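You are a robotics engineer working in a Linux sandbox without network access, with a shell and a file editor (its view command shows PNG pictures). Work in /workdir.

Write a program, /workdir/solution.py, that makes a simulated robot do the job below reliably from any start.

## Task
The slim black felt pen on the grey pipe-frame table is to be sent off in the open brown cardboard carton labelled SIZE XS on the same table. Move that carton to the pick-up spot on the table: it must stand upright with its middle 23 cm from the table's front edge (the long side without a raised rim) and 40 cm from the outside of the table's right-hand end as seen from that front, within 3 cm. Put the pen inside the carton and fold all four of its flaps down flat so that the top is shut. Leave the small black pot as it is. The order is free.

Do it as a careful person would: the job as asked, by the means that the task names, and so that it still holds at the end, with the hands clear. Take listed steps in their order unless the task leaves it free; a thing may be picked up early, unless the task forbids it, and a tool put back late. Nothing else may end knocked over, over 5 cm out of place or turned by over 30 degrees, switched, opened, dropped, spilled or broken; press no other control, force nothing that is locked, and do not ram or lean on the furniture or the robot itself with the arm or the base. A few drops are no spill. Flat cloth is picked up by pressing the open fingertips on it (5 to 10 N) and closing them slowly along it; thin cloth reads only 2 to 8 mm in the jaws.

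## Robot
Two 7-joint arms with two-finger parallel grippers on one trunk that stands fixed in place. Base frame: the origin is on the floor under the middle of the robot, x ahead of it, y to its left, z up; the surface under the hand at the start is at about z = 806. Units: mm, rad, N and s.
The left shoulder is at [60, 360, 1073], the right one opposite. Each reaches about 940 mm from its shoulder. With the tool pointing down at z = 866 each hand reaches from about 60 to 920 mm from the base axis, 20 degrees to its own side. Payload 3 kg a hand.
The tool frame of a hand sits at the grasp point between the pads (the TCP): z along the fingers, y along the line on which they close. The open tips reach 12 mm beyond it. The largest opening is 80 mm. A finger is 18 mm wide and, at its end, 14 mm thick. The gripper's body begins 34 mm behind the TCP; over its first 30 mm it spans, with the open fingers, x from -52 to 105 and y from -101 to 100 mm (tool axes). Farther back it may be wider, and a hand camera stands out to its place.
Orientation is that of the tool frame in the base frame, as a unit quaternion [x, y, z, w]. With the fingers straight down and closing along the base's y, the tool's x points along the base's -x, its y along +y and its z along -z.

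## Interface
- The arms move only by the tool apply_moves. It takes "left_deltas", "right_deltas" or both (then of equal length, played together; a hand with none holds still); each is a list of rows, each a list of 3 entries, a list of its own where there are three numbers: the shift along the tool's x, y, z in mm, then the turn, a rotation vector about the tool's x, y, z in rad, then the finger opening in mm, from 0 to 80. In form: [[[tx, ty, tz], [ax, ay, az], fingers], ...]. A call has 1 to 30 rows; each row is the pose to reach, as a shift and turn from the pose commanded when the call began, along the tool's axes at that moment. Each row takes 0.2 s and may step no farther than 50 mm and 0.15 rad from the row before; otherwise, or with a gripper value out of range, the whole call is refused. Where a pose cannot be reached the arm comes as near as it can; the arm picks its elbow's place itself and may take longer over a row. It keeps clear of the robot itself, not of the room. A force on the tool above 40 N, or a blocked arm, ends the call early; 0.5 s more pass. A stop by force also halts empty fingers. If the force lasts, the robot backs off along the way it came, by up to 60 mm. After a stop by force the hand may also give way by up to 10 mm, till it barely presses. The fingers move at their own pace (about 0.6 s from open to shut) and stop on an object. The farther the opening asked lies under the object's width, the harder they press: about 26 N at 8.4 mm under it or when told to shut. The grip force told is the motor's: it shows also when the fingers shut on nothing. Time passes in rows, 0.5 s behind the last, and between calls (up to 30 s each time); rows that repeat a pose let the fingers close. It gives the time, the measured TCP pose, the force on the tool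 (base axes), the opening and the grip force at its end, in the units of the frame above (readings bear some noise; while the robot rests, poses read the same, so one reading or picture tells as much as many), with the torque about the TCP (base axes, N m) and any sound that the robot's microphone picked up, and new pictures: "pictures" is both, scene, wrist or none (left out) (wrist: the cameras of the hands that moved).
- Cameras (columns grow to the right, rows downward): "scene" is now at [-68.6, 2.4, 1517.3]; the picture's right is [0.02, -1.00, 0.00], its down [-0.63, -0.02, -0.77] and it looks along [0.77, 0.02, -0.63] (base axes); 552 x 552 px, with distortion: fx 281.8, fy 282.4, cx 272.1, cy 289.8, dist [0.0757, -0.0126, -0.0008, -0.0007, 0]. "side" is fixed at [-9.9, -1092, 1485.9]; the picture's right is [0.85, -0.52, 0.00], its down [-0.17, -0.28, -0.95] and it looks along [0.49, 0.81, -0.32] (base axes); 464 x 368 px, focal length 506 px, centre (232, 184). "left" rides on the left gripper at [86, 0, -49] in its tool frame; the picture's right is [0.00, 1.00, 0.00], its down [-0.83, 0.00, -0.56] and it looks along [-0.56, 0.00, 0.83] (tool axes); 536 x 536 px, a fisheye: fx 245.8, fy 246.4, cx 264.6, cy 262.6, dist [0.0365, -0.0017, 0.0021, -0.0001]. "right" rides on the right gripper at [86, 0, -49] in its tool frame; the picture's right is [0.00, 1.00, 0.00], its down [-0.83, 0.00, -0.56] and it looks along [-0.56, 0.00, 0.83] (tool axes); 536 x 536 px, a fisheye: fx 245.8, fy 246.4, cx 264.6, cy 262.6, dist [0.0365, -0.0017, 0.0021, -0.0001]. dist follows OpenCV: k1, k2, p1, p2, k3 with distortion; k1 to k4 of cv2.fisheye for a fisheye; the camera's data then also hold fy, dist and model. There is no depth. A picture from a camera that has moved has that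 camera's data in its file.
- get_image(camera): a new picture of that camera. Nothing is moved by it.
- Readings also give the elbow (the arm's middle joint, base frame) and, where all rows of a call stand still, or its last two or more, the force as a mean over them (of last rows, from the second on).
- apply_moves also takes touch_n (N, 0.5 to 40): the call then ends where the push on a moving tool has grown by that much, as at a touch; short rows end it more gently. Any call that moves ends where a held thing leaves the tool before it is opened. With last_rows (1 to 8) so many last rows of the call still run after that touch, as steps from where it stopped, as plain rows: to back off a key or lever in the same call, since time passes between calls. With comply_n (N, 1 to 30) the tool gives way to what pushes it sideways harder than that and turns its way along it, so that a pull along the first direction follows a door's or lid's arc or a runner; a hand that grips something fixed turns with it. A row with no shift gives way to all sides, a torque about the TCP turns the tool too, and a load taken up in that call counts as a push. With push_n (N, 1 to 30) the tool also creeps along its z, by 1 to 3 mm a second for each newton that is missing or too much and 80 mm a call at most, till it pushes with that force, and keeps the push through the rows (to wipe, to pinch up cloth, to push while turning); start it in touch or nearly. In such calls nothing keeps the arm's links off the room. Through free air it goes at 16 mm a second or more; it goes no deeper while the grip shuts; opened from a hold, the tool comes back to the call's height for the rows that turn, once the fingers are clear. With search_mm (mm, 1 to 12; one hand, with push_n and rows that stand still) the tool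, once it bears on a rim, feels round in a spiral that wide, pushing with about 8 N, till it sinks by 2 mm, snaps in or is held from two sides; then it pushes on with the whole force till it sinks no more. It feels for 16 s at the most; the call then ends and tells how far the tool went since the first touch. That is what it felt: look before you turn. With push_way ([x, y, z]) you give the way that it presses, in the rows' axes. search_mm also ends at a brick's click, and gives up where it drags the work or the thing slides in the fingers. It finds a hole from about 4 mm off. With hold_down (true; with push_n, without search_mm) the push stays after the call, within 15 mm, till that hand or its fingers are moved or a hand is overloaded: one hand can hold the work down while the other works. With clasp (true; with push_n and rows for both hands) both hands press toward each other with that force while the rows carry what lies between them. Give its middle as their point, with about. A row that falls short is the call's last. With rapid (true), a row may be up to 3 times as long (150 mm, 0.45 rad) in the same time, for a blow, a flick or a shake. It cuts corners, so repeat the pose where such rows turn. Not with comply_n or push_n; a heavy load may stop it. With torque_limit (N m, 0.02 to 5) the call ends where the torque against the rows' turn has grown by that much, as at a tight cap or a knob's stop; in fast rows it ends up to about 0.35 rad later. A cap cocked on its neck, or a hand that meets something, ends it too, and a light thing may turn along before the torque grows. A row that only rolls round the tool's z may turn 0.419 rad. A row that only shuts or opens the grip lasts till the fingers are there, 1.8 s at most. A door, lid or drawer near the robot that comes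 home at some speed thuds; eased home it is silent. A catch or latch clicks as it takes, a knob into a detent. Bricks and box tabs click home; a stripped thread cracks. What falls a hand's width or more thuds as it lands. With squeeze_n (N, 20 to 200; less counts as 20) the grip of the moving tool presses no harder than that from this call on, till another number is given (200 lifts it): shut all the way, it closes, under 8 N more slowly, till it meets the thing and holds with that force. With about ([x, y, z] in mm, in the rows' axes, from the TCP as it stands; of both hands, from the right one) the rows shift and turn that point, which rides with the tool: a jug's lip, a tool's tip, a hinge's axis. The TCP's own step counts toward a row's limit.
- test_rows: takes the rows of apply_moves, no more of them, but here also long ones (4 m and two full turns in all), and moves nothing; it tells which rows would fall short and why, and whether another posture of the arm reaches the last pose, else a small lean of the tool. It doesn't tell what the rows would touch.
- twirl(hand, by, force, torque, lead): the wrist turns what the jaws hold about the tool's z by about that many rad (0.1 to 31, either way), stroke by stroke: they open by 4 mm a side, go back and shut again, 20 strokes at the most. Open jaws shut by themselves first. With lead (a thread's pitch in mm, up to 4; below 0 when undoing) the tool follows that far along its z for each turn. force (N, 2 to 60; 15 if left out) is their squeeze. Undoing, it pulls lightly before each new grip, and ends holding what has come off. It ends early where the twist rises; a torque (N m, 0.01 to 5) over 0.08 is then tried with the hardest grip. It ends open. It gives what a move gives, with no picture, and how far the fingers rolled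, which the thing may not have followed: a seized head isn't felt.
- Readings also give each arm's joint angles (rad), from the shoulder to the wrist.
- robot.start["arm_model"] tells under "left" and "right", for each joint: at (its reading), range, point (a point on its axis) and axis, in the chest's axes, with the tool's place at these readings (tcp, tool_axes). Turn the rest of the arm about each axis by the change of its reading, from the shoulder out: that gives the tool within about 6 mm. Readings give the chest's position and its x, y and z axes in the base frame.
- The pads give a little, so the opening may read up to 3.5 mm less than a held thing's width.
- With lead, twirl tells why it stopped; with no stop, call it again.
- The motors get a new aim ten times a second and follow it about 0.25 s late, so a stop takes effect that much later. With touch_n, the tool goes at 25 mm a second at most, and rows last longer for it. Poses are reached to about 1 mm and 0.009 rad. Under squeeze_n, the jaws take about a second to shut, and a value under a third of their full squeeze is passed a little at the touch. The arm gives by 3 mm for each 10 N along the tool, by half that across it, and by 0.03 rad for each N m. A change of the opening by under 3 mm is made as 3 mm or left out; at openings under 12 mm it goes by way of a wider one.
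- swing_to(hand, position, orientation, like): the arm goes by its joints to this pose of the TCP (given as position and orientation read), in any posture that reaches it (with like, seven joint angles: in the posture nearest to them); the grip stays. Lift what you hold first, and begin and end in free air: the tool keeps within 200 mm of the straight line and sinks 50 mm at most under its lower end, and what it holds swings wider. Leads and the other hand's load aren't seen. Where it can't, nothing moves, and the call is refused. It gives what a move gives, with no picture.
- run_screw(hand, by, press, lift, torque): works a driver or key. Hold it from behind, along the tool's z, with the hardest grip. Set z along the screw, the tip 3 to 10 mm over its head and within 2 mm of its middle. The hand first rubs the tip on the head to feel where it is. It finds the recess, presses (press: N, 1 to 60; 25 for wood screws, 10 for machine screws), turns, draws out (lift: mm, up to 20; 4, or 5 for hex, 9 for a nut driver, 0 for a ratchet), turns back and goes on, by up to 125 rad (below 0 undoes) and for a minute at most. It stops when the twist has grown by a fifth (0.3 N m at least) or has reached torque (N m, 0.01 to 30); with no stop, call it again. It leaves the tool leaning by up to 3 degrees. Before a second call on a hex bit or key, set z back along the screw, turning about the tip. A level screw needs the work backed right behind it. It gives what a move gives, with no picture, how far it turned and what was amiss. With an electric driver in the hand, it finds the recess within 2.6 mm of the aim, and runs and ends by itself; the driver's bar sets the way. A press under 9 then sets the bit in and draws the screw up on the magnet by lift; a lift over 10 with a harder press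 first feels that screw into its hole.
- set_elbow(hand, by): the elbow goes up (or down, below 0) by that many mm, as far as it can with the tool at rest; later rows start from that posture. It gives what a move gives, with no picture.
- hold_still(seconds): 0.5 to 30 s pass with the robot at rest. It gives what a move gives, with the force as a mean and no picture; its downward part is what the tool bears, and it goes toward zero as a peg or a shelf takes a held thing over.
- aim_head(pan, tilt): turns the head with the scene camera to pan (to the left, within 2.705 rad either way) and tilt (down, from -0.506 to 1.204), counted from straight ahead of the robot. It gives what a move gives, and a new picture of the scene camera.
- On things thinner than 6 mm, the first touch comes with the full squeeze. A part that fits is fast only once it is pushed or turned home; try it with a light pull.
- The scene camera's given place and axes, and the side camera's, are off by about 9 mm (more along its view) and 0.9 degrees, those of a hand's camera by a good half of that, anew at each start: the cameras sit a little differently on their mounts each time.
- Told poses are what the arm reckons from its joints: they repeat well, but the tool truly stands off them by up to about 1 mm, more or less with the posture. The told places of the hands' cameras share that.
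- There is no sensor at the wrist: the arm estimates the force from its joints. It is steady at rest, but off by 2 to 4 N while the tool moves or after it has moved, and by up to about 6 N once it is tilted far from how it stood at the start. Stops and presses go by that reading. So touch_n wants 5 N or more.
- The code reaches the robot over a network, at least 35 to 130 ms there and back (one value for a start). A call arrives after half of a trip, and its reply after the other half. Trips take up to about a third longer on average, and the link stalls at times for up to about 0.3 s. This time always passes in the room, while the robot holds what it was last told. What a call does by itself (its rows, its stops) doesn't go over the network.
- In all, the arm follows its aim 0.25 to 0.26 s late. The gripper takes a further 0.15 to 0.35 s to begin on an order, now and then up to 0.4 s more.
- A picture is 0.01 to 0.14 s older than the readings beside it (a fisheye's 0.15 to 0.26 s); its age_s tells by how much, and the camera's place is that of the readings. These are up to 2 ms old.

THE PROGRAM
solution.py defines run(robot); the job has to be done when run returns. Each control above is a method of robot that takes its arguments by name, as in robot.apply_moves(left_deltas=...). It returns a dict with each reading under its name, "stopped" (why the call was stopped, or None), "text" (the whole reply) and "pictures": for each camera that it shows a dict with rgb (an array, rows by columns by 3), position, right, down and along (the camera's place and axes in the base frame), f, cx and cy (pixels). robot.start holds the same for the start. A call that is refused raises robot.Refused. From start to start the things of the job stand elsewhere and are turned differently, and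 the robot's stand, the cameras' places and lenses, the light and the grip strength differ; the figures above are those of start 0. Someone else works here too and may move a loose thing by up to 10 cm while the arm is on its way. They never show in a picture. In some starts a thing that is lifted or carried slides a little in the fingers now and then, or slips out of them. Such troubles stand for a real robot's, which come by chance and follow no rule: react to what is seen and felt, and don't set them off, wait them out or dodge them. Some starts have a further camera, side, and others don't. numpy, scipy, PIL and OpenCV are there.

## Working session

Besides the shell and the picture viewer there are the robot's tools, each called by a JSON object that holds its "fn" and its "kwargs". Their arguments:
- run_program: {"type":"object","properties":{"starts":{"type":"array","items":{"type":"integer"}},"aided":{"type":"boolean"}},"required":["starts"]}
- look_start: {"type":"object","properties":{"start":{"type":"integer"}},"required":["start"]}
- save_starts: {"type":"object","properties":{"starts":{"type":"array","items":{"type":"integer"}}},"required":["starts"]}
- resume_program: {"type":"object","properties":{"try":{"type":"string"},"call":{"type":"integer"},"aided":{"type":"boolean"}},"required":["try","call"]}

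Start 0 reads:
clock: 0.0
left_position: [475.5, 93.3, 1365.8]
left_orientation: [0.0, 1.0, 0.0, -0.001]
left_force: [0.0, 0.0, 0.0]
left_moment: [0.0, 0.0, 0.0]
left_width: 80.0
left_gripper_force: 0.1
left_joint angles: [0.532, -0.084, 0.035, 1.396, 0.003, 1.831, 0.569]
left_elbow: [107.0, 329.1, 1395.1]
right_position: [545.7, -323.3, 1311.3]
right_orientation: [0.0, 1.0, 0.002, -0.002]
right_force: [0.0, 0.0, 0.0]
right_moment: [0.0, 0.0, 0.0]
right_width: 80.0
right_gripper_force: 0.1
right_joint angles: [0.042, -0.176, 0.028, 1.648, 0.009, 1.674, 0.07]
right_elbow: [86.1, -357.0, 1399.0]
chest position: [-0.0, 0.0, 1072.9]
chest axes: [[1.0, -0.0002, 0.0], [0.0002, 1.0, 0.0], [0.0, 0.0, 1.0]]
head pan, tilt: [0.024, 0.686]
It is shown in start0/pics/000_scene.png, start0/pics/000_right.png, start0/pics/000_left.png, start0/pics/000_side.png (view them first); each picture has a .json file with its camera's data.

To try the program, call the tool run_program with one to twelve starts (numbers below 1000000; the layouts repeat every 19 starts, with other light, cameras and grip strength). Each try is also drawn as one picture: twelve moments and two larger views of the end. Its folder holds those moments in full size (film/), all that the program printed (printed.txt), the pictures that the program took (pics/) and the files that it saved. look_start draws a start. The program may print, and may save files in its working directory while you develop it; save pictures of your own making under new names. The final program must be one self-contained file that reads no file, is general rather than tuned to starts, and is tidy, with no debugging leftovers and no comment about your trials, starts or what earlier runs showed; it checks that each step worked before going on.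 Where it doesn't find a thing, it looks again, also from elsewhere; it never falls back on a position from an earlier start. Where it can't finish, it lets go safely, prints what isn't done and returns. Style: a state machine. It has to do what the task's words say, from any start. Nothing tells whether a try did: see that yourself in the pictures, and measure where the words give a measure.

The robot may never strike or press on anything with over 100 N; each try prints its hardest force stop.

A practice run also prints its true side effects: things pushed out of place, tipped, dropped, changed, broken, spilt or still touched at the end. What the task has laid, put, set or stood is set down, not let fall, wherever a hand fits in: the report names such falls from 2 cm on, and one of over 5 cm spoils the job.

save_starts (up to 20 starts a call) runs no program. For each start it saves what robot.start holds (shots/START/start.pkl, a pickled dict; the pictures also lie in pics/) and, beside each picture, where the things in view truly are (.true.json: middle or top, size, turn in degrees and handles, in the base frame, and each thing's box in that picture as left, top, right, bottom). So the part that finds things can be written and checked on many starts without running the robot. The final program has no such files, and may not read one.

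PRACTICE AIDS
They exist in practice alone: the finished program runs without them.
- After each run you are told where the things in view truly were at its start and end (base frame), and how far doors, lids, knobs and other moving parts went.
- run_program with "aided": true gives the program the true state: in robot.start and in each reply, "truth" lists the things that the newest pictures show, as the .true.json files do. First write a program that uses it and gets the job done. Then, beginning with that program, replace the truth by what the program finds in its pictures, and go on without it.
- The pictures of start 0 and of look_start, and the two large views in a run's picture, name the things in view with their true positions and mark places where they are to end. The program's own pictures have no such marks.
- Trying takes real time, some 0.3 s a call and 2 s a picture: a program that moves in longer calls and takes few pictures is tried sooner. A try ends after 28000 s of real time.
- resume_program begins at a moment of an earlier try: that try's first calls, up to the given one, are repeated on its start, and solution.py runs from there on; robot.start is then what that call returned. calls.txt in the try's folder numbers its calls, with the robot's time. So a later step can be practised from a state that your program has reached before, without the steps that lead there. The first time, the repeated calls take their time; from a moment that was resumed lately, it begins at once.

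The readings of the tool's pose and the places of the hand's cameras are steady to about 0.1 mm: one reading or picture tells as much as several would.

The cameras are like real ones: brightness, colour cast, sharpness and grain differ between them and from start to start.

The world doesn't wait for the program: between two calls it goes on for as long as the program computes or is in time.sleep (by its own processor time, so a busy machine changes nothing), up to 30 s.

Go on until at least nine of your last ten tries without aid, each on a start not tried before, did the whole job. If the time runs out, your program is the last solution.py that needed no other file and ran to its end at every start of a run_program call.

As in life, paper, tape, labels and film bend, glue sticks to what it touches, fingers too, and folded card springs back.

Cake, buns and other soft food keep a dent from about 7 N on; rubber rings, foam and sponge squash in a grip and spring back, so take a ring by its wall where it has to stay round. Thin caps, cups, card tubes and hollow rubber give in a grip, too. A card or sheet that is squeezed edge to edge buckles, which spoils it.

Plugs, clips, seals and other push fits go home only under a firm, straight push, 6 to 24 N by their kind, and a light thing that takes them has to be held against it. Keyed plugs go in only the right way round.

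```bash
cd /workdir; ls -laR . | head -50; for f in start0/pics/*.json; do echo $f; cat $f; echo; done; nproc; free -g; python3 -V; pip list 2>/dev/null
```

```text
.:
total 16
drwxr-xr-x  4 agent agent 4096 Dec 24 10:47 .
drwxr-xr-x 22 root  root  4096 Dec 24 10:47 ..
drwxr-xr-x  2 agent agent 4096 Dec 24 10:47 pics
drwxr-xr-x  3 agent agent 4096 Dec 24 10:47 start0

./pics:
total 8
drwxr-xr-x 2 agent agent 4096 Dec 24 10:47 .
drwxr-xr-x 4 agent agent 4096 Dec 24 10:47 ..

./start0:
total 12
drwxr-xr-x 3 agent agent 4096 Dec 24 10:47 .
drwxr-xr-x 4 agent agent 4096 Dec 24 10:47 ..
drwxr-xr-x 2 agent agent 4096 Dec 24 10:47 pics

./start0/pics:
total 1524
drwxr-xr-x 2 agent agent   4096 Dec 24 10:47 .
drwxr-xr-x 3 agent agent   4096 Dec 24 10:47 ..
-rw-r--r-- 1 agent agent    270 Jan  1  1970 000_left.json
-rw-r--r-- 1 agent agent 374482 Jan  1  1970 000_left.png
-rw-r--r-- 1 agent agent    272 Jan  1  1970 000_right.json
-rw-r--r-- 1 agent agent 365190 Jan  1  1970 000_right.png
-rw-r--r-- 1 agent agent    274 Jan  1  1970 000_scene.json
-rw-r--r-- 1 agent agent 493925 Jan  1  1970 000_scene.png
-rw-r--r-- 1 agent agent    197 Jan  1  1970 000_side.json
-rw-r--r-- 1 agent agent 292914 Jan  1  1970 000_side.png
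start0/pics/000_left.json
{"position": [389.4, 93.6, 1414.6], "right": [-0.0014, 1.0, -0.0005], "down": [0.8278, 0.0014, 0.5611], "along": [0.5611, 0.0004, -0.8278], "f": 245.8, "cx": 264.6, "cy": 262.6, "fy": 246.4, "dist": [0.0365, -0.0017, 0.0021, -0.0001], "model": "fisheye", "age_s": 0.234}
start0/pics/000_right.json
{"position": [459.7, -323.1, 1360.6], "right": [-0.0011, 1.0, 0.0033], "down": [0.8294, -0.0009, 0.5588], "along": [0.5588, 0.0034, -0.8294], "f": 245.8, "cx": 264.6, "cy": 262.6, "fy": 246.4, "dist": [0.0365, -0.0017, 0.0021, -0.0001], "model": "fisheye", "age_s": 0.201}
start0/pics/000_scene.json
{"position": [-68.6, 2.4, 1517.3], "right": [0.0248, -0.9997, 0.0], "down": [-0.6329, -0.0157, -0.7741], "along": [0.7738, 0.0192, -0.6331], "f": 281.8, "cx": 272.1, "cy": 289.8, "fy": 282.4, "dist": [0.0757, -0.0126, -0.0008, -0.0007, 0], "model": "radial", "age_s": 0.047}
start0/pics/000_side.json
{"position": [-9.9, -1092.0, 1485.9], "right": [0.8541, -0.5201, 0.0], "down": [-0.1677, -0.2753, -0.9466], "along": [0.4923, 0.8085, -0.3224], "f": 505.5, "cx": 232.0, "cy": 184.0, "age_s": 0.095}
2
               total        used        free      shared  buff/cache   available
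Mem:               3           0           3           0           0           3
Swap:              0           0           0
Python 3.13.15
```

View /workdir/start0/pics/000_scene.png

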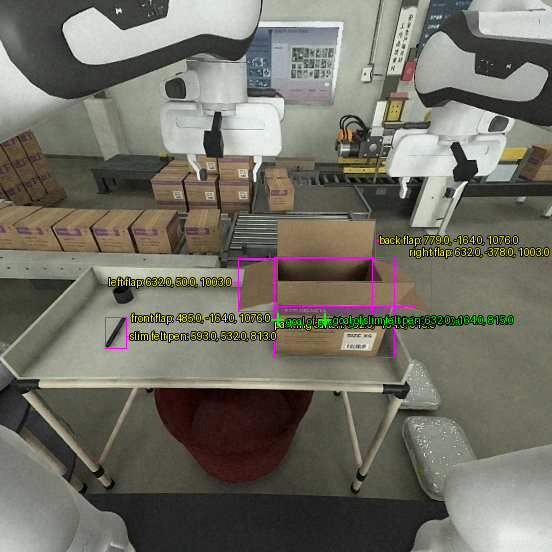

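View /workdir/start0/pics/000_right.png

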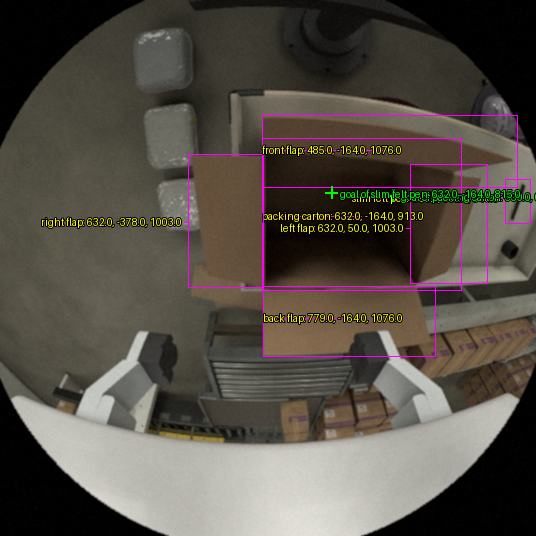

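View /workdir/start0/pics/000_left.png

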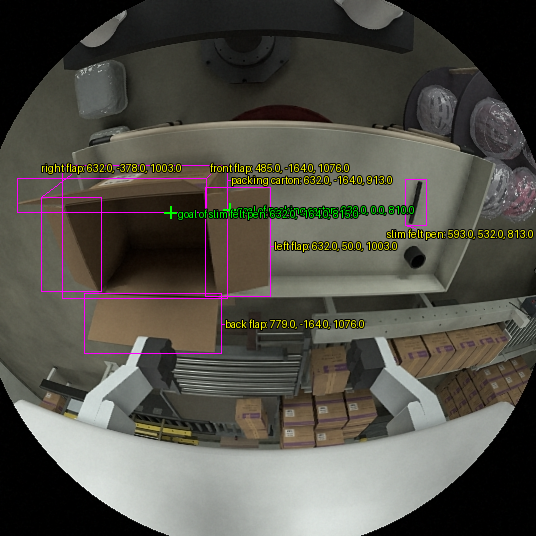

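View /workdir/start0/pics/000_side.png

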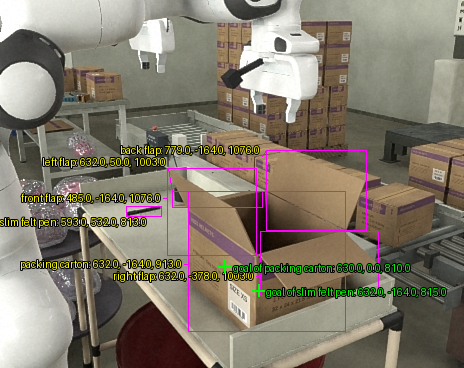

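{"fn": "save_starts", "kwargs": {"starts": [0,1,2,3,4,5,6,7,8,9,10,11,12,13,14,15,16,17,18]}}

```text
shots/0: start.pkl, pics/000_scene.true.json, pics/000_right.true.json, pics/000_left.true.json, pics/000_side.true.json
shots/1: start.pkl, pics/000_scene.true.json, pics/000_right.true.json, pics/000_left.true.json, pics/000_side.true.json
shots/2: start.pkl, pics/000_scene.true.json, pics/000_right.true.json, pics/000_left.true.json, pics/000_side.true.json
shots/3: start.pkl, pics/000_scene.true.json, pics/000_right.true.json, pics/000_left.true.json, pics/000_side.true.json
shots/4: start.pkl, pics/000_scene.true.json, pics/000_right.true.json, pics/000_left.true.json, pics/000_side.true.json
shots/5: start.pkl, pics/000_scene.true.json, pics/000_right.true.json, pics/000_left.true.json, pics/000_side.true.json
shots/6: start.pkl, pics/000_scene.true.json, pics/000_right.true.json, pics/000_left.true.json, pics/000_side.true.json
shots/7: start.pkl, pics/000_scene.true.json, pics/000_right.true.json, pics/000_left.true.json, pics/000_side.true.json
shots/8: start.pkl, pics/000_scene.true.json, pics/000_right.true.json, pics/000_left.true.json, pics/000_side.true.json
shots/9: start.pkl, pics/000_scene.true.json, pics/000_right.true.json, pics/000_left.true.json, pics/000_side.true.json
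shots/10: start.pkl, pics/000_scene.true.json, pics/000_right.true.json, pics/000_left.true.json, pics/000_side.true.json
shots/11: start.pkl, pics/000_scene.true.json, pics/000_right.true.json, pics/000_left.true.json, pics/000_side.true.json
shots/12: start.pkl, pics/000_scene.true.json, pics/000_right.true.json, pics/000_left.true.json, pics/000_side.true.json
shots/13: start.pkl, pics/000_scene.true.json, pics/000_right.true.json, pics/000_left.true.json, pics/000_side.true.json
shots/14: start.pkl, pics/000_scene.true.json, pics/000_right.true.json, pics/000_left.true.json, pics/000_side.true.json
shots/15: start.pkl, pics/000_scene.true.json, pics/000_right.true.json, pics/000_left.true.json, pics/000_side.true.json
shots/16: start.pkl, pics/000_scene.true.json, pics/000_right.true.json, pics/000_left.true.json, pics/000_side.true.json
shots/17: start.pkl, pics/000_scene.true.json, pics/000_right.true.json, pics/000_left.true.json, pics/000_side.true.json
shots/18: start.pkl, pics/000_scene.true.json, pics/000_right.true.json, pics/000_left.true.json, pics/000_side.true.json
```

```bash
cd /workdir; ls shots/0 shots/0/pics; cat shots/0/pics/000_scene.true.json; echo; python3 -c "
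import pickle
d=pickle.load(open('shots/0/start.pkl','rb'))
for k,v in d.items():
    if k=='pictures':
        for c,p in v.items(): print(c,{a:(b if a!='rgb' else b.shape) for a,b in p.items()})
    else: print(k,repr(v))
"; python3 -c "
import numpy, scipy, cv2, PIL; print(numpy.__version__, scipy.__version__, cv2.__version__, PIL.__version__)"; python3 -c "import matplotlib"
```

```text
shots/0:
pics
start.pkl

shots/0/pics:
000_left.json
000_left.png
000_left.true.json
000_right.json
000_right.png
000_right.true.json
000_scene.json
000_scene.png
000_scene.true.json
000_side.json
000_side.png
000_side.true.json
{"time_s": 0.0, "things": [{"name": "packing carton", "centre": [632.0, -164.0, 913.0], "size": [320.0, 242.0, 215.0], "yaw": -90.0, "tilt": 0, "foot_top_z": [806.0, 1021.0], "box": [274, 257, 394, 357]}, {"name": "pipe table", "top": [630.0, -120.0, 806.0], "size": [440.0, 360.0], "yaw": -90.0}, {"name": "slim felt pen", "centre": [593.0, 532.0, 813.0], "size": [130.0, 13.0, 13.0], "yaw": -178.0, "tilt": 0, "foot_top_z": [806.0, 819.0], "box": [105, 317, 126, 348]}, {"name": "left flap", "centre": [632.0, 50.0, 1003.0], "handles": [[632.0, 100.0, 985.0]], "moves": "turns", "axis": [-1.0, 0.0, 0.0], "pivot": [632.0, -6.0, 1020.0], "now": 198.1, "shut_open": [0.0, 112.0], "box": [238, 258, 277, 311]}, {"name": "right flap", "centre": [632.0, -378.0, 1003.0], "handles": [[632.0, -429.0, 985.0]], "moves": "turns", "axis": [1.0, 0.0, 0.0], "pivot": [632.0, -322.0, 1020.0], "now": 198.1, "shut_open": [0.0, 112.0], "box": [372, 259, 431, 315]}, {"name": "front flap", "centre": [485.0, -164.0, 1076.0], "handles": [[465.0, -164.0, 1124.0]], "moves": "turns", "axis": [0.0, -1.0, 0.0], "pivot": [511.0, -164.0, 1022.0], "now": 114.0, "shut_open": [0.0, 112.0], "box": [277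, 281, 415, 306]}, {"name": "back flap", "centre": [779.0, -164.0, 1076.0], "handles": [[799.0, -164.0, 1124.0]], "moves": "turns", "axis": [0.0, 1.0, 0.0], "pivot": [753.0, -164.0, 1022.0], "now": 114.0, "shut_open": [0.0, 112.0], "box": [277, 219, 375, 258]}]}
stopped None
text 'clock: 0.0\nleft_position: [475.5, 93.3, 1365.8]\nleft_orientation: [0.0, 1.0, 0.0, -0.001]\nleft_force: [0.0, 0.0, 0.0]\nleft_moment: [0.0, 0.0, 0.0]\nleft_width: 80.0\nleft_gripper_force: 0.1\nleft_joint angles: [0.532, -0.084, 0.035, 1.396, 0.003, 1.831, 0.569]\nleft_elbow: [107.0, 329.1, 1395.1]\nright_position: [545.7, -323.3, 1311.3]\nright_orientation: [0.0, 1.0, 0.002, -0.002]\nright_force: [0.0, 0.0, 0.0]\nright_moment: [0.0, 0.0, 0.0]\nright_width: 80.0\nright_gripper_force: 0.1\nright_joint angles: [0.042, -0.176, 0.028, 1.648, 0.009, 1.674, 0.07]\nright_elbow: [86.1, -357.0, 1399.0]\nchest position: [-0.0, 0.0, 1072.9]\nchest axes: [[1.0, -0.0002, 0.0], [0.0002, 1.0, 0.0], [0.0, 0.0, 1.0]]\nhead pan, tilt: [0.024, 0.686]'
clock 0.0
left_position [475.5, 93.3, 1365.8]
left_orientation [0.0, 1.0, 0.0, -0.001]
left_force [0.0, 0.0, 0.0]
left_moment [0.0, 0.0, 0.0]
left_width 80.0
left_gripper_force 0.1
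left_joint angles [0.532, -0.084, 0.035, 1.396, 0.003, 1.831, 0.569]
left_elbow [107.0, 329.1, 1395.1]
right_position [545.7, -323.3, 1311.3]
right_orientation [0.0, 1.0, 0.002, -0.002]
right_force [0.0, 0.0, 0.0]
right_moment [0.0, 0.0, 0.0]
right_width 80.0
right_gripper_force 0.1
right_joint angles [0.042, -0.176, 0.028, 1.648, 0.009, 1.674, 0.07]
right_elbow [86.1, -357.0, 1399.0]
chest position [-0.0, 0.0, 1072.9]
chest axes [[1.0, -0.0002, 0.0], [0.0002, 1.0, 0.0], [0.0, 0.0, 1.0]]
head pan, tilt [0.024, 0.686]
scene {'position': array([ -68.6,    2.4, 1517.3]), 'right': array([ 0.0248, -0.9997,  0.    ]), 'down': array([-0.6329, -0.0157, -0.7741]), 'along': array([ 0.7738,  0.0192, -0.6331]), 'f': 281.8, 'cx': 272.1, 'cy': 289.8, 'fy': 282.4, 'dist': array([ 0.0757, -0.0126, -0.0008, -0.0007,  0.    ]), 'model': 'radial', 'age_s': 0.047, 'rgb': (552, 552, 3)}
right {'position': array([ 459.7, -323.1, 1360.6]), 'right': array([-0.0011,  1.    ,  0.0033]), 'down': array([ 0.8294, -0.0009,  0.5588]), 'along': array([ 0.5588,  0.0034, -0.8294]), 'f': 245.8, 'cx': 264.6, 'cy': 262.6, 'fy': 246.4, 'dist': array([ 0.0365, -0.0017,  0.0021, -0.0001]), 'model': 'fisheye', 'age_s': 0.201, 'rgb': (536, 536, 3)}
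left {'position': array([ 389.4,   93.6, 1414.6]), 'right': array([-1.4e-03,  1.0e+00, -5.0e-04]), 'down': array([0.8278, 0.0014, 0.5611]), 'along': array([ 5.611e-01,  4.000e-04, -8.278e-01]), 'f': 245.8, 'cx': 264.6, 'cy': 262.6, 'fy': 246.4, 'dist': array([ 0.0365, -0.0017,  0.0021, -0.0001]), 'model': 'fisheye', 'age_s': 0.234, 'rgb': (536, 536, 3)}
side {'position': array([   -9.9, -1092. ,  1485.9]), 'right': array([ 0.8541, -0.5201,  0.    ]), 'down': array([-0.1677, -0.2753, -0.9466]), 'along': array([ 0.4923,  0.8085, -0.3224]), 'f': 505.5, 'cx': 232.0, 'cy': 184.0, 'age_s': 0.095, 'rgb': (368, 464, 3)}
arm_model {'left': {'at': [0.53267, -0.08412, 0.03473, 1.39591, 0.00367, 1.83068, 0.56845], 'range': [[-2.86234, 2.86234], [-1.72788, 1.72788], [-2.86234, 2.86234], [0.10472, 3.03687], [-2.86234, 2.86234], [-0.57596, 3.12414], [-3.64774, 2.07694]], 'point': [[60.0, 360.0, 0.0], [60.0, 360.0, 0.0], [37.1, 373.5, 314.9], [106.4, 329.3, 321.8], [401.4, 140.8, 499.9], [401.4, 140.8, 499.9], [475.5, 93.4, 392.9]], 'axis': [[0.0, 0.0, -1.0], [0.5079, 0.8614, 0.0], [0.0724, -0.0427, -0.9965], [0.5373, 0.8434, 0.0029], [-0.8148, 0.52, -0.2562], [0.5381, 0.8429, -0.0006], [0.001, 0.0001, 1.0]], 'slides': [False, False, False, False, False, False, False], 'tcp': [475.4, 93.4, 292.9], 'tool_axes': [[-1.0, -0.0003, 0.001], [-0.0003, 1.0, -0.0001], [-0.001, -0.0001, -1.0]]}, 'right': {'at': [0.04154, -0.17558, 0.02845, 1.64742, 0.00873, 1.67325, 0.07016], 'range': [[-2.86234, 2.86234], [-1.72788, 1.72788], [-2.86234, 2.86234], [0.10472, 3.03687], [-2.86234, 2.86234], [-0.57596, 3.12414], [-3.64774, 2.07694]], 'point': [[60.0, -360.0, 0.0], [60.0, -360.0, 0.0], [4.8, -362.3, 311.1], [85.9, -356.6, 325.5], [458.9, -330.0, 445.6], [458.9, -330.0, 445.6], [546.3, -323.4, 338.3]],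 'axis': [[0.0, 0.0, 1.0], [-0.0416, 0.9991, 0.0], [-0.1746, -0.0073, 0.9846], [-0.0695, 0.9976, -0.005], [0.9927, 0.0697, 0.0988], [-0.0704, 0.9975, 0.0037], [-0.0038, 0.0035, -1.0]], 'slides': [False, False, False, False, False, False, False], 'tcp': [545.9, -323.1, 238.3], 'tool_axes': [[-1.0, -0.0003, 0.0038], [-0.0003, 1.0, 0.0035], [-0.0038, 0.0035, -1.0]]}}
2.3.5 1.16.1 4.12.0 12.3.0Traceback (most recent call last):
  File "<string>", line 1, in <module>
    import matplotlib
ModuleNotFoundError: No module named 'matplotlib'
```

```bash
cd /workdir; cat > summ.py <<'E'
import json,pickle,sys,glob,os
for s in sorted(int(x) for x in os.listdir('shots')):
    T={}
    for f in glob.glob(f'shots/{s}/pics/*.true.json'):
        for t in json.load(open(f))['things']: T[t['name']]=t
    d=pickle.load(open(f'shots/{s}/start.pkl','rb'))
    print('==',s,list(d['pictures']),'L',d['left_position'],'R',d['right_position'],'chest',d['chest position'],d['head pan, tilt'], [ (p['rgb'].shape[:2],p['f'],p.get('model')) for p in d['pictures'].values()])
    for n,t in T.items():
        if 'flap' in n: print('   ',n,t['pivot'],t['now'],t['handles'])
        else: print('   ',n,t.get('centre',t.get('top')),t['size'],t['yaw'])
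E
python3 summ.py
```

```text
== 0 ['scene', 'right', 'left', 'side'] L [475.5, 93.3, 1365.8] R [545.7, -323.3, 1311.3] chest [-0.0, 0.0, 1072.9] [0.024, 0.686] [((552, 552), 281.8, 'radial'), ((536, 536), 245.8, 'fisheye'), ((536, 536), 245.8, 'fisheye'), ((368, 464), 505.5, None)]
    packing carton [632.0, -164.0, 913.0] [320.0, 242.0, 215.0] -90.0
    pipe table [630.0, -120.0, 806.0] [440.0, 360.0] -90.0
    slim felt pen [593.0, 532.0, 813.0] [130.0, 13.0, 13.0] -178.0
    left flap [632.0, -6.0, 1020.0] 198.1 [[632.0, 100.0, 985.0]]
    right flap [632.0, -322.0, 1020.0] 198.1 [[632.0, -429.0, 985.0]]
    front flap [511.0, -164.0, 1022.0] 114.0 [[465.0, -164.0, 1124.0]]
    back flap [753.0, -164.0, 1022.0] 114.0 [[799.0, -164.0, 1124.0]]
== 1 ['scene', 'right', 'left', 'side'] L [465.8, 135.5, 1274.6] R [436.4, -317.0, 1296.7] chest [0.1, -0.1, 1073.1] [-0.03, 0.665] [((552, 552), 227.6, 'radial'), ((536, 536), 245.8, 'fisheye'), ((536, 536), 245.8, 'fisheye'), ((368, 464), 505.5, None)]
    packing carton [591.0, -145.0, 913.0] [320.0, 242.0, 215.0] -90.0
    pipe table [630.0, -170.0, 806.0] [440.0, 360.0] -90.0
    slim felt pen [553.0, 447.0, 813.0] [130.0, 13.0, 13.0] -176.0
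    left flap [591.0, 13.0, 1020.0] 198.1 [[591.0, 119.0, 985.0]]
    right flap [591.0, -303.0, 1020.0] 198.1 [[591.0, -409.0, 985.0]]
    front flap [470.0, -145.0, 1022.0] 114.0 [[424.0, -145.0, 1124.0]]
    back flap [712.0, -145.0, 1022.0] 114.0 [[758.0, -145.0, 1124.0]]
== 2 ['scene', 'right', 'left', 'side'] L [463.8, 229.9, 1346.6] R [508.9, -170.0, 1320.1] chest [0.1, -0.1, 1072.9] [-0.035, 0.618] [((552, 552), 208.4, 'radial'), ((536, 536), 245.8, 'fisheye'), ((536, 536), 245.8, 'fisheye'), ((368, 464), 501.0, None)]
    packing carton [735.0, -35.0, 913.0] [320.0, 242.0, 215.0] -90.0
    pipe table [630.0, -170.0, 806.0] [440.0, 360.0] -90.0
    slim felt pen [670.0, 390.0, 813.0] [130.0, 13.0, 13.0] -50.0
    left flap [735.0, 123.0, 1020.0] 198.1 [[735.0, 229.0, 985.0]]
    right flap [735.0, -193.0, 1020.0] 198.1 [[735.0, -299.0, 985.0]]
    front flap [614.0, -35.0, 1022.0] 114.0 [[568.0, -35.0, 1124.0]]
    back flap [856.0, -35.0, 1022.0] 114.0 [[902.0, -35.0, 1124.0]]
== 3 ['scene', 'right', 'left', 'side'] L [473.9, 102.9, 1345.6] R [541.2, -376.9, 1352.4] chest [0.0, 0.1, 1073.0] [-0.037, 0.764] [((552, 552), 239.4, 'radial'), ((536, 536), 245.8, 'fisheye'), ((536, 536), 245.8, 'fisheye'), ((368, 464), 505.5, None)]
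    packing carton [674.0, -190.0, 913.0] [320.0, 242.0, 215.0] -90.0
    pipe table [580.0, -220.0, 806.0] [440.0, 360.0] -90.0
    slim felt pen [470.0, 324.0, 813.0] [130.0, 13.0, 13.0] -80.0
    left flap [674.0, -32.0, 1020.0] 198.1 [[674.0, 74.0, 985.0]]
    right flap [674.0, -348.0, 1020.0] 198.1 [[674.0, -455.0, 985.0]]
    front flap [553.0, -190.0, 1022.0] 114.0 [[507.0, -190.0, 1124.0]]
    back flap [795.0, -190.0, 1022.0] 114.0 [[841.0, -190.0, 1124.0]]
== 4 ['scene', 'right', 'left', 'side'] L [471.1, 116.5, 1355.0] R [525.5, -344.4, 1265.5] chest [0.0, -0.1, 1073.0] [-0.012, 0.705] [((552, 552), 196.0, 'radial'), ((536, 536), 245.8, 'fisheye'), ((536, 536), 245.8, 'fisheye'), ((368, 464), 445.6, None)]
    packing carton [578.0, -180.0, 913.0] [320.0, 242.0, 215.0] -90.0
    pipe table [630.0, -220.0, 806.0] [440.0, 360.0] -90.0
    slim felt pen [642.0, 395.0, 813.0] [130.0, 13.0, 13.0] 38.0
    left flap [578.0, -22.0, 1020.0] 198.1 [[578.0, 84.0, 985.0]]
    right flap [578.0, -338.0, 1020.0] 198.1 [[578.0, -444.0, 985.0]]
    front flap [457.0, -180.0, 1022.0] 114.0 [[411.0, -180.0, 1124.0]]
    back flap [699.0, -180.0, 1022.0] 114.0 [[745.0, -180.0, 1124.0]]
== 5 ['scene', 'right', 'left', 'side'] L [407.9, 50.4, 1361.5] R [437.4, -328.2, 1344.3] chest [-0.1, -0.1, 1073.0] [0.028, 0.656] [((552, 552), 236.1, 'radial'), ((536, 536), 245.8, 'fisheye'), ((536, 536), 245.8, 'fisheye'), ((368, 464), 463.9, None)]
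    packing carton [554.0, -236.0, 913.0] [320.0, 242.0, 215.0] -90.0
    pipe table [580.0, -220.0, 806.0] [440.0, 360.0] -90.0
    slim felt pen [426.0, 532.0, 813.0] [130.0, 13.0, 13.0] 40.0
    left flap [554.0, -78.0, 1020.0] 198.1 [[554.0, 28.0, 985.0]]
    right flap [554.0, -394.0, 1020.0] 198.1 [[554.0, -501.0, 985.0]]
    front flap [433.0, -236.0, 1022.0] 114.0 [[387.0, -236.0, 1124.0]]
    back flap [675.0, -236.0, 1022.0] 114.0 [[721.0, -236.0, 1124.0]]
== 6 ['scene', 'right', 'left', 'side'] L [503.2, 152.6, 1303.0] R [507.5, -406.9, 1371.0] chest [-0.1, 0.2, 1073.0] [0.01, 0.763] [((552, 552), 283.2, 'radial'), ((536, 536), 245.8, 'fisheye'), ((536, 536), 245.8, 'fisheye'), ((368, 464), 505.5, None)]
    packing carton [560.0, -168.0, 913.0] [320.0, 242.0, 215.0] -90.0
    pipe table [630.0, -170.0, 806.0] [440.0, 360.0] -90.0
    slim felt pen [571.0, 517.0, 813.0] [130.0, 13.0, 13.0] -170.0
    left flap [560.0, -10.0, 1020.0] 198.1 [[560.0, 96.0, 985.0]]
    right flap [560.0, -326.0, 1020.0] 198.1 [[560.0, -433.0, 985.0]]
    front flap [439.0, -168.0, 1022.0] 114.0 [[393.0, -168.0, 1124.0]]
    back flap [681.0, -168.0, 1022.0] 114.0 [[727.0, -168.0, 1124.0]]
== 7 ['scene', 'right', 'left', 'side'] L [481.0, 183.3, 1330.3] R [531.9, -337.3, 1321.4] chest [0.1, -0.0, 1073.0] [-0.028, 0.682] [((552, 552), 278.1, 'radial'), ((536, 536), 245.8, 'fisheye'), ((536, 536), 245.8, 'fisheye'), ((368, 464), 341.6, None)]
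    packing carton [698.0, -116.0, 913.0] [320.0, 242.0, 215.0] -90.0
    slim felt pen [535.0, 350.0, 813.0] [130.0, 13.0, 13.0] -153.0
    left flap [698.0, 42.0, 1020.0] 198.1 [[698.0, 148.0, 985.0]]
    right flap [698.0, -274.0, 1020.0] 198.1 [[698.0, -380.0, 985.0]]
    front flap [577.0, -116.0, 1022.0] 114.0 [[531.0, -116.0, 1124.0]]
    back flap [819.0, -116.0, 1022.0] 114.0 [[865.0, -116.0, 1124.0]]
== 8 ['scene', 'right', 'left', 'side'] L [607.0, 209.5, 1284.3] R [452.7, -339.5, 1327.1] chest [-0.1, 0.1, 1072.9] [-0.026, 0.611] [((552, 552), 228.5, 'radial'), ((536, 536), 245.8, 'fisheye'), ((536, 536), 245.8, 'fisheye'), ((368, 464), 453.8, None)]
    packing carton [495.0, -110.0, 913.0] [320.0, 242.0, 215.0] -90.0
    pipe table [580.0, -170.0, 806.0] [440.0, 360.0] -90.0
    slim felt pen [461.0, 398.0, 813.0] [130.0, 13.0, 13.0] -56.0
    left flap [495.0, 48.0, 1020.0] 198.1 [[495.0, 154.0, 985.0]]
    right flap [495.0, -268.0, 1020.0] 198.1 [[495.0, -374.0, 985.0]]
    front flap [374.0, -110.0, 1022.0] 114.0 [[328.0, -110.0, 1124.0]]
    back flap [616.0, -110.0, 1022.0] 114.0 [[662.0, -110.0, 1124.0]]
== 9 ['scene', 'right', 'left', 'side'] L [407.7, 312.4, 1326.2] R [534.2, -112.5, 1292.7] chest [-0.1, 0.0, 1073.0] [0.065, 0.754] [((552, 552), 256.2, 'radial'), ((536, 536), 245.8, 'fisheye'), ((536, 536), 245.8, 'fisheye'), ((368, 464), 505.5, None)]
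    packing carton [534.0, 83.0, 913.0] [320.0, 242.0, 215.0] -90.0
    slim felt pen [638.0, 483.0, 813.0] [130.0, 13.0, 13.0] 132.0
    left flap [534.0, 241.0, 1020.0] 198.1 [[534.0, 347.0, 985.0]]
    right flap [534.0, -75.0, 1020.0] 198.1 [[534.0, -182.0, 985.0]]
    front flap [413.0, 83.0, 1022.0] 114.0 [[367.0, 83.0, 1124.0]]
    back flap [655.0, 83.0, 1022.0] 114.0 [[701.0, 83.0, 1124.0]]
== 10 ['scene', 'right', 'left', 'side'] L [467.8, 129.5, 1368.2] R [527.7, -350.0, 1317.0] chest [-0.1, -0.1, 1073.0] [0.03, 0.791] [((552, 552), 269.9, 'radial'), ((536, 536), 245.8, 'fisheye'), ((536, 536), 245.8, 'fisheye'), ((368, 464), 448.0, None)]
    packing carton [576.0, -100.0, 913.0] [320.0, 242.0, 215.0] -90.0
    pipe table [630.0, -170.0, 806.0] [440.0, 360.0] -90.0
    slim felt pen [577.0, 474.0, 813.0] [130.0, 13.0, 13.0] -125.0
    left flap [576.0, 58.0, 1020.0] 198.1 [[576.0, 164.0, 985.0]]
    right flap [576.0, -258.0, 1020.0] 198.1 [[576.0, -365.0, 985.0]]
    front flap [455.0, -100.0, 1022.0] 114.0 [[409.0, -100.0, 1124.0]]
    back flap [697.0, -100.0, 1022.0] 114.0 [[743.0, -100.0, 1124.0]]
== 11 ['scene', 'right', 'left', 'side'] L [406.5, 54.9, 1370.4] R [460.7, -303.0, 1284.4] chest [0.1, -0.0, 1072.9] [-0.023, 0.648] [((552, 552), 278.6, 'radial'), ((536, 536), 245.8, 'fisheye'), ((536, 536), 245.8, 'fisheye'), ((368, 464), 505.5, None)]
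    packing carton [652.0, -225.0, 913.0] [320.0, 242.0, 215.0] -90.0
    slim felt pen [417.0, 441.0, 813.0] [130.0, 13.0, 13.0] -152.0
    left flap [652.0, -67.0, 1020.0] 198.1 [[652.0, 39.0, 985.0]]
    right flap [652.0, -383.0, 1020.0] 198.1 [[652.0, -489.0, 985.0]]
    front flap [531.0, -225.0, 1022.0] 114.0 [[485.0, -225.0, 1124.0]]
    back flap [773.0, -225.0, 1022.0] 114.0 [[819.0, -225.0, 1124.0]]
== 12 ['scene', 'right', 'left', 'side'] L [525.4, 104.3, 1321.3] R [512.3, -471.9, 1311.7] chest [0.0, 0.2, 1072.8] [-0.054, 0.735] [((552, 552), 283.5, 'radial'), ((536, 536), 245.8, 'fisheye'), ((536, 536), 245.8, 'fisheye'), ((368, 464), 480.2, None)]
    packing carton [701.0, -252.0, 913.0] [320.0, 242.0, 215.0] -90.0
    slim felt pen [469.0, 339.0, 813.0] [130.0, 13.0, 13.0] 96.0
    left flap [701.0, -94.0, 1020.0] 198.1 [[701.0, 12.0, 985.0]]
    right flap [701.0, -410.0, 1020.0] 198.1 [[701.0, -516.0, 985.0]]
    front flap [580.0, -252.0, 1022.0] 114.0 [[534.0, -252.0, 1124.0]]
    back flap [822.0, -252.0, 1022.0] 114.0 [[868.0, -252.0, 1124.0]]
== 13 ['scene', 'right', 'left', 'side'] L [540.8, 79.0, 1272.5] R [436.0, -393.9, 1303.3] chest [-0.2, -0.1, 1073.0] [-0.014, 0.777] [((552, 552), 204.1, 'radial'), ((536, 536), 245.8, 'fisheye'), ((536, 536), 245.8, 'fisheye'), ((368, 464), 472.6, None)]
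    packing carton [499.0, -203.0, 913.0] [320.0, 242.0, 215.0] -90.0
    pipe table [580.0, -170.0, 806.0] [440.0, 360.0] -90.0
    slim felt pen [526.0, 526.0, 813.0] [130.0, 13.0, 13.0] -68.0
    left flap [499.0, -45.0, 1020.0] 198.1 [[499.0, 61.0, 985.0]]
    right flap [499.0, -361.0, 1020.0] 198.1 [[499.0, -468.0, 985.0]]
    front flap [378.0, -203.0, 1022.0] 115.7 [[329.0, -203.0, 1123.0]]
    back flap [620.0, -203.0, 1022.0] 113.9 [[665.0, -203.0, 1124.0]]
== 14 ['scene', 'right', 'left', 'side'] L [522.2, 130.9, 1340.9] R [531.6, -316.8, 1277.7] chest [-0.1, 0.1, 1073.0] [0.009, 0.737] [((552, 552), 226.8, 'radial'), ((536, 536), 245.8, 'fisheye'), ((536, 536), 245.8, 'fisheye'), ((368, 464), 464.4, None)]
    packing carton [542.0, -172.0, 913.0] [320.0, 242.0, 215.0] -90.0
    pipe table [580.0, -170.0, 806.0] [440.0, 360.0] -90.0
    slim felt pen [475.0, 562.0, 813.0] [130.0, 13.0, 13.0] 0.0
    left flap [542.0, -14.0, 1020.0] 198.1 [[542.0, 92.0, 985.0]]
    right flap [542.0, -330.0, 1020.0] 198.1 [[542.0, -436.0, 985.0]]
    front flap [421.0, -172.0, 1022.0] 114.0 [[375.0, -172.0, 1124.0]]
    back flap [663.0, -172.0, 1022.0] 114.0 [[709.0, -172.0, 1124.0]]
== 15 ['scene', 'right', 'left', 'side'] L [472.8, 109.0, 1314.5] R [456.8, -363.2, 1319.6] chest [-0.2, -0.0, 1073.1] [-0.042, 0.627] [((552, 552), 225.0, 'radial'), ((536, 536), 245.8, 'fisheye'), ((536, 536), 245.8, 'fisheye'), ((368, 464), 505.5, None)]
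    packing carton [725.0, -166.0, 913.0] [320.0, 242.0, 215.0] -90.0
    pipe table [630.0, -170.0, 806.0] [440.0, 360.0] -90.0
    slim felt pen [507.0, 324.0, 813.0] [130.0, 13.0, 13.0] -177.0
    left flap [725.0, -8.0, 1020.0] 198.1 [[725.0, 98.0, 985.0]]
    right flap [725.0, -324.0, 1020.0] 198.1 [[725.0, -431.0, 985.0]]
    front flap [604.0, -166.0, 1022.0] 114.0 [[558.0, -166.0, 1124.0]]
    back flap [846.0, -166.0, 1022.0] 114.0 [[892.0, -166.0, 1124.0]]
== 16 ['scene', 'right', 'left', 'side'] L [476.0, 95.5, 1361.9] R [489.5, -276.4, 1308.1] chest [0.1, -0.0, 1072.9] [-0.037, 0.73] [((552, 552), 204.9, 'radial'), ((536, 536), 245.8, 'fisheye'), ((536, 536), 245.8, 'fisheye'), ((368, 464), 505.5, None)]
    packing carton [523.0, -104.0, 913.0] [320.0, 242.0, 215.0] -90.0
    pipe table [630.0, -220.0, 806.0] [440.0, 360.0] -90.0
    slim felt pen [473.0, 374.0, 813.0] [130.0, 13.0, 13.0] 22.0
    left flap [523.0, 54.0, 1020.0] 198.1 [[523.0, 160.0, 985.0]]
    right flap [523.0, -262.0, 1020.0] 198.1 [[523.0, -369.0, 985.0]]
    front flap [402.0, -104.0, 1022.0] 111.8 [[360.0, -104.0, 1126.0]]
    back flap [644.0, -104.0, 1022.0] 114.0 [[690.0, -104.0, 1124.0]]
== 17 ['scene', 'right', 'left', 'side'] L [476.0, 94.6, 1358.4] R [452.9, -401.4, 1309.7] chest [0.1, -0.1, 1073.0] [-0.136, 0.764] [((552, 552), 228.8, 'radial'), ((536, 536), 245.8, 'fisheye'), ((536, 536), 245.8, 'fisheye'), ((368, 464), 505.5, None)]
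    packing carton [627.0, -232.0, 913.0] [320.0, 242.0, 215.0] -90.0
    pipe table [580.0, -220.0, 806.0] [440.0, 360.0] -90.0
    slim felt pen [620.0, 367.0, 813.0] [130.0, 13.0, 13.0] -43.0
    left flap [627.0, -74.0, 1020.0] 198.1 [[627.0, 32.0, 985.0]]
    right flap [627.0, -390.0, 1020.0] 198.1 [[627.0, -496.0, 985.0]]
    front flap [506.0, -232.0, 1022.0] 114.0 [[460.0, -232.0, 1124.0]]
    back flap [748.0, -232.0, 1022.0] 114.0 [[794.0, -232.0, 1124.0]]
== 18 ['scene', 'right', 'left', 'side'] L [519.5, 128.8, 1296.6] R [581.2, -387.8, 1267.7] chest [-0.2, -0.1, 1073.0] [0.094, 0.674] [((552, 552), 206.9, 'radial'), ((536, 536), 245.8, 'fisheye'), ((536, 536), 245.8, 'fisheye'), ((368, 464), 505.5, None)]
    packing carton [643.0, -135.0, 913.0] [320.0, 242.0, 215.0] -90.0
    pipe table [630.0, -170.0, 806.0] [440.0, 360.0] -90.0
    slim felt pen [508.0, 531.0, 813.0] [130.0, 13.0, 13.0] 57.0
    left flap [643.0, 23.0, 1020.0] 198.1 [[643.0, 129.0, 985.0]]
    right flap [643.0, -293.0, 1020.0] 198.1 [[643.0, -400.0, 985.0]]
    front flap [522.0, -135.0, 1022.0] 114.0 [[476.0, -135.0, 1124.0]]
    back flap [764.0, -135.0, 1022.0] 114.0 [[810.0, -135.0, 1124.0]]
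```

```bash
cd /workdir; mkdir -p v; python3 -c "
from PIL import Image
import os
for k,rng in enumerate([range(0,6),range(6,12),range(12,19)]):
    W=Image.new('RGB',(4*480,2*480)) if k==2 else Image.new('RGB',(3*560,2*560))
    n=4 if k==2 else 3; s=480 if k==2 else 560
    for i,st in enumerate(rng):
        im=Image.open(f'shots/{st}/pics/000_scene.png'); im.thumbnail((s,s))
        W.paste(im,((i%n)*s,(i//n)*s))
    W.save(f'v/sc{k}.png')
"
```

```text
(no output)
```

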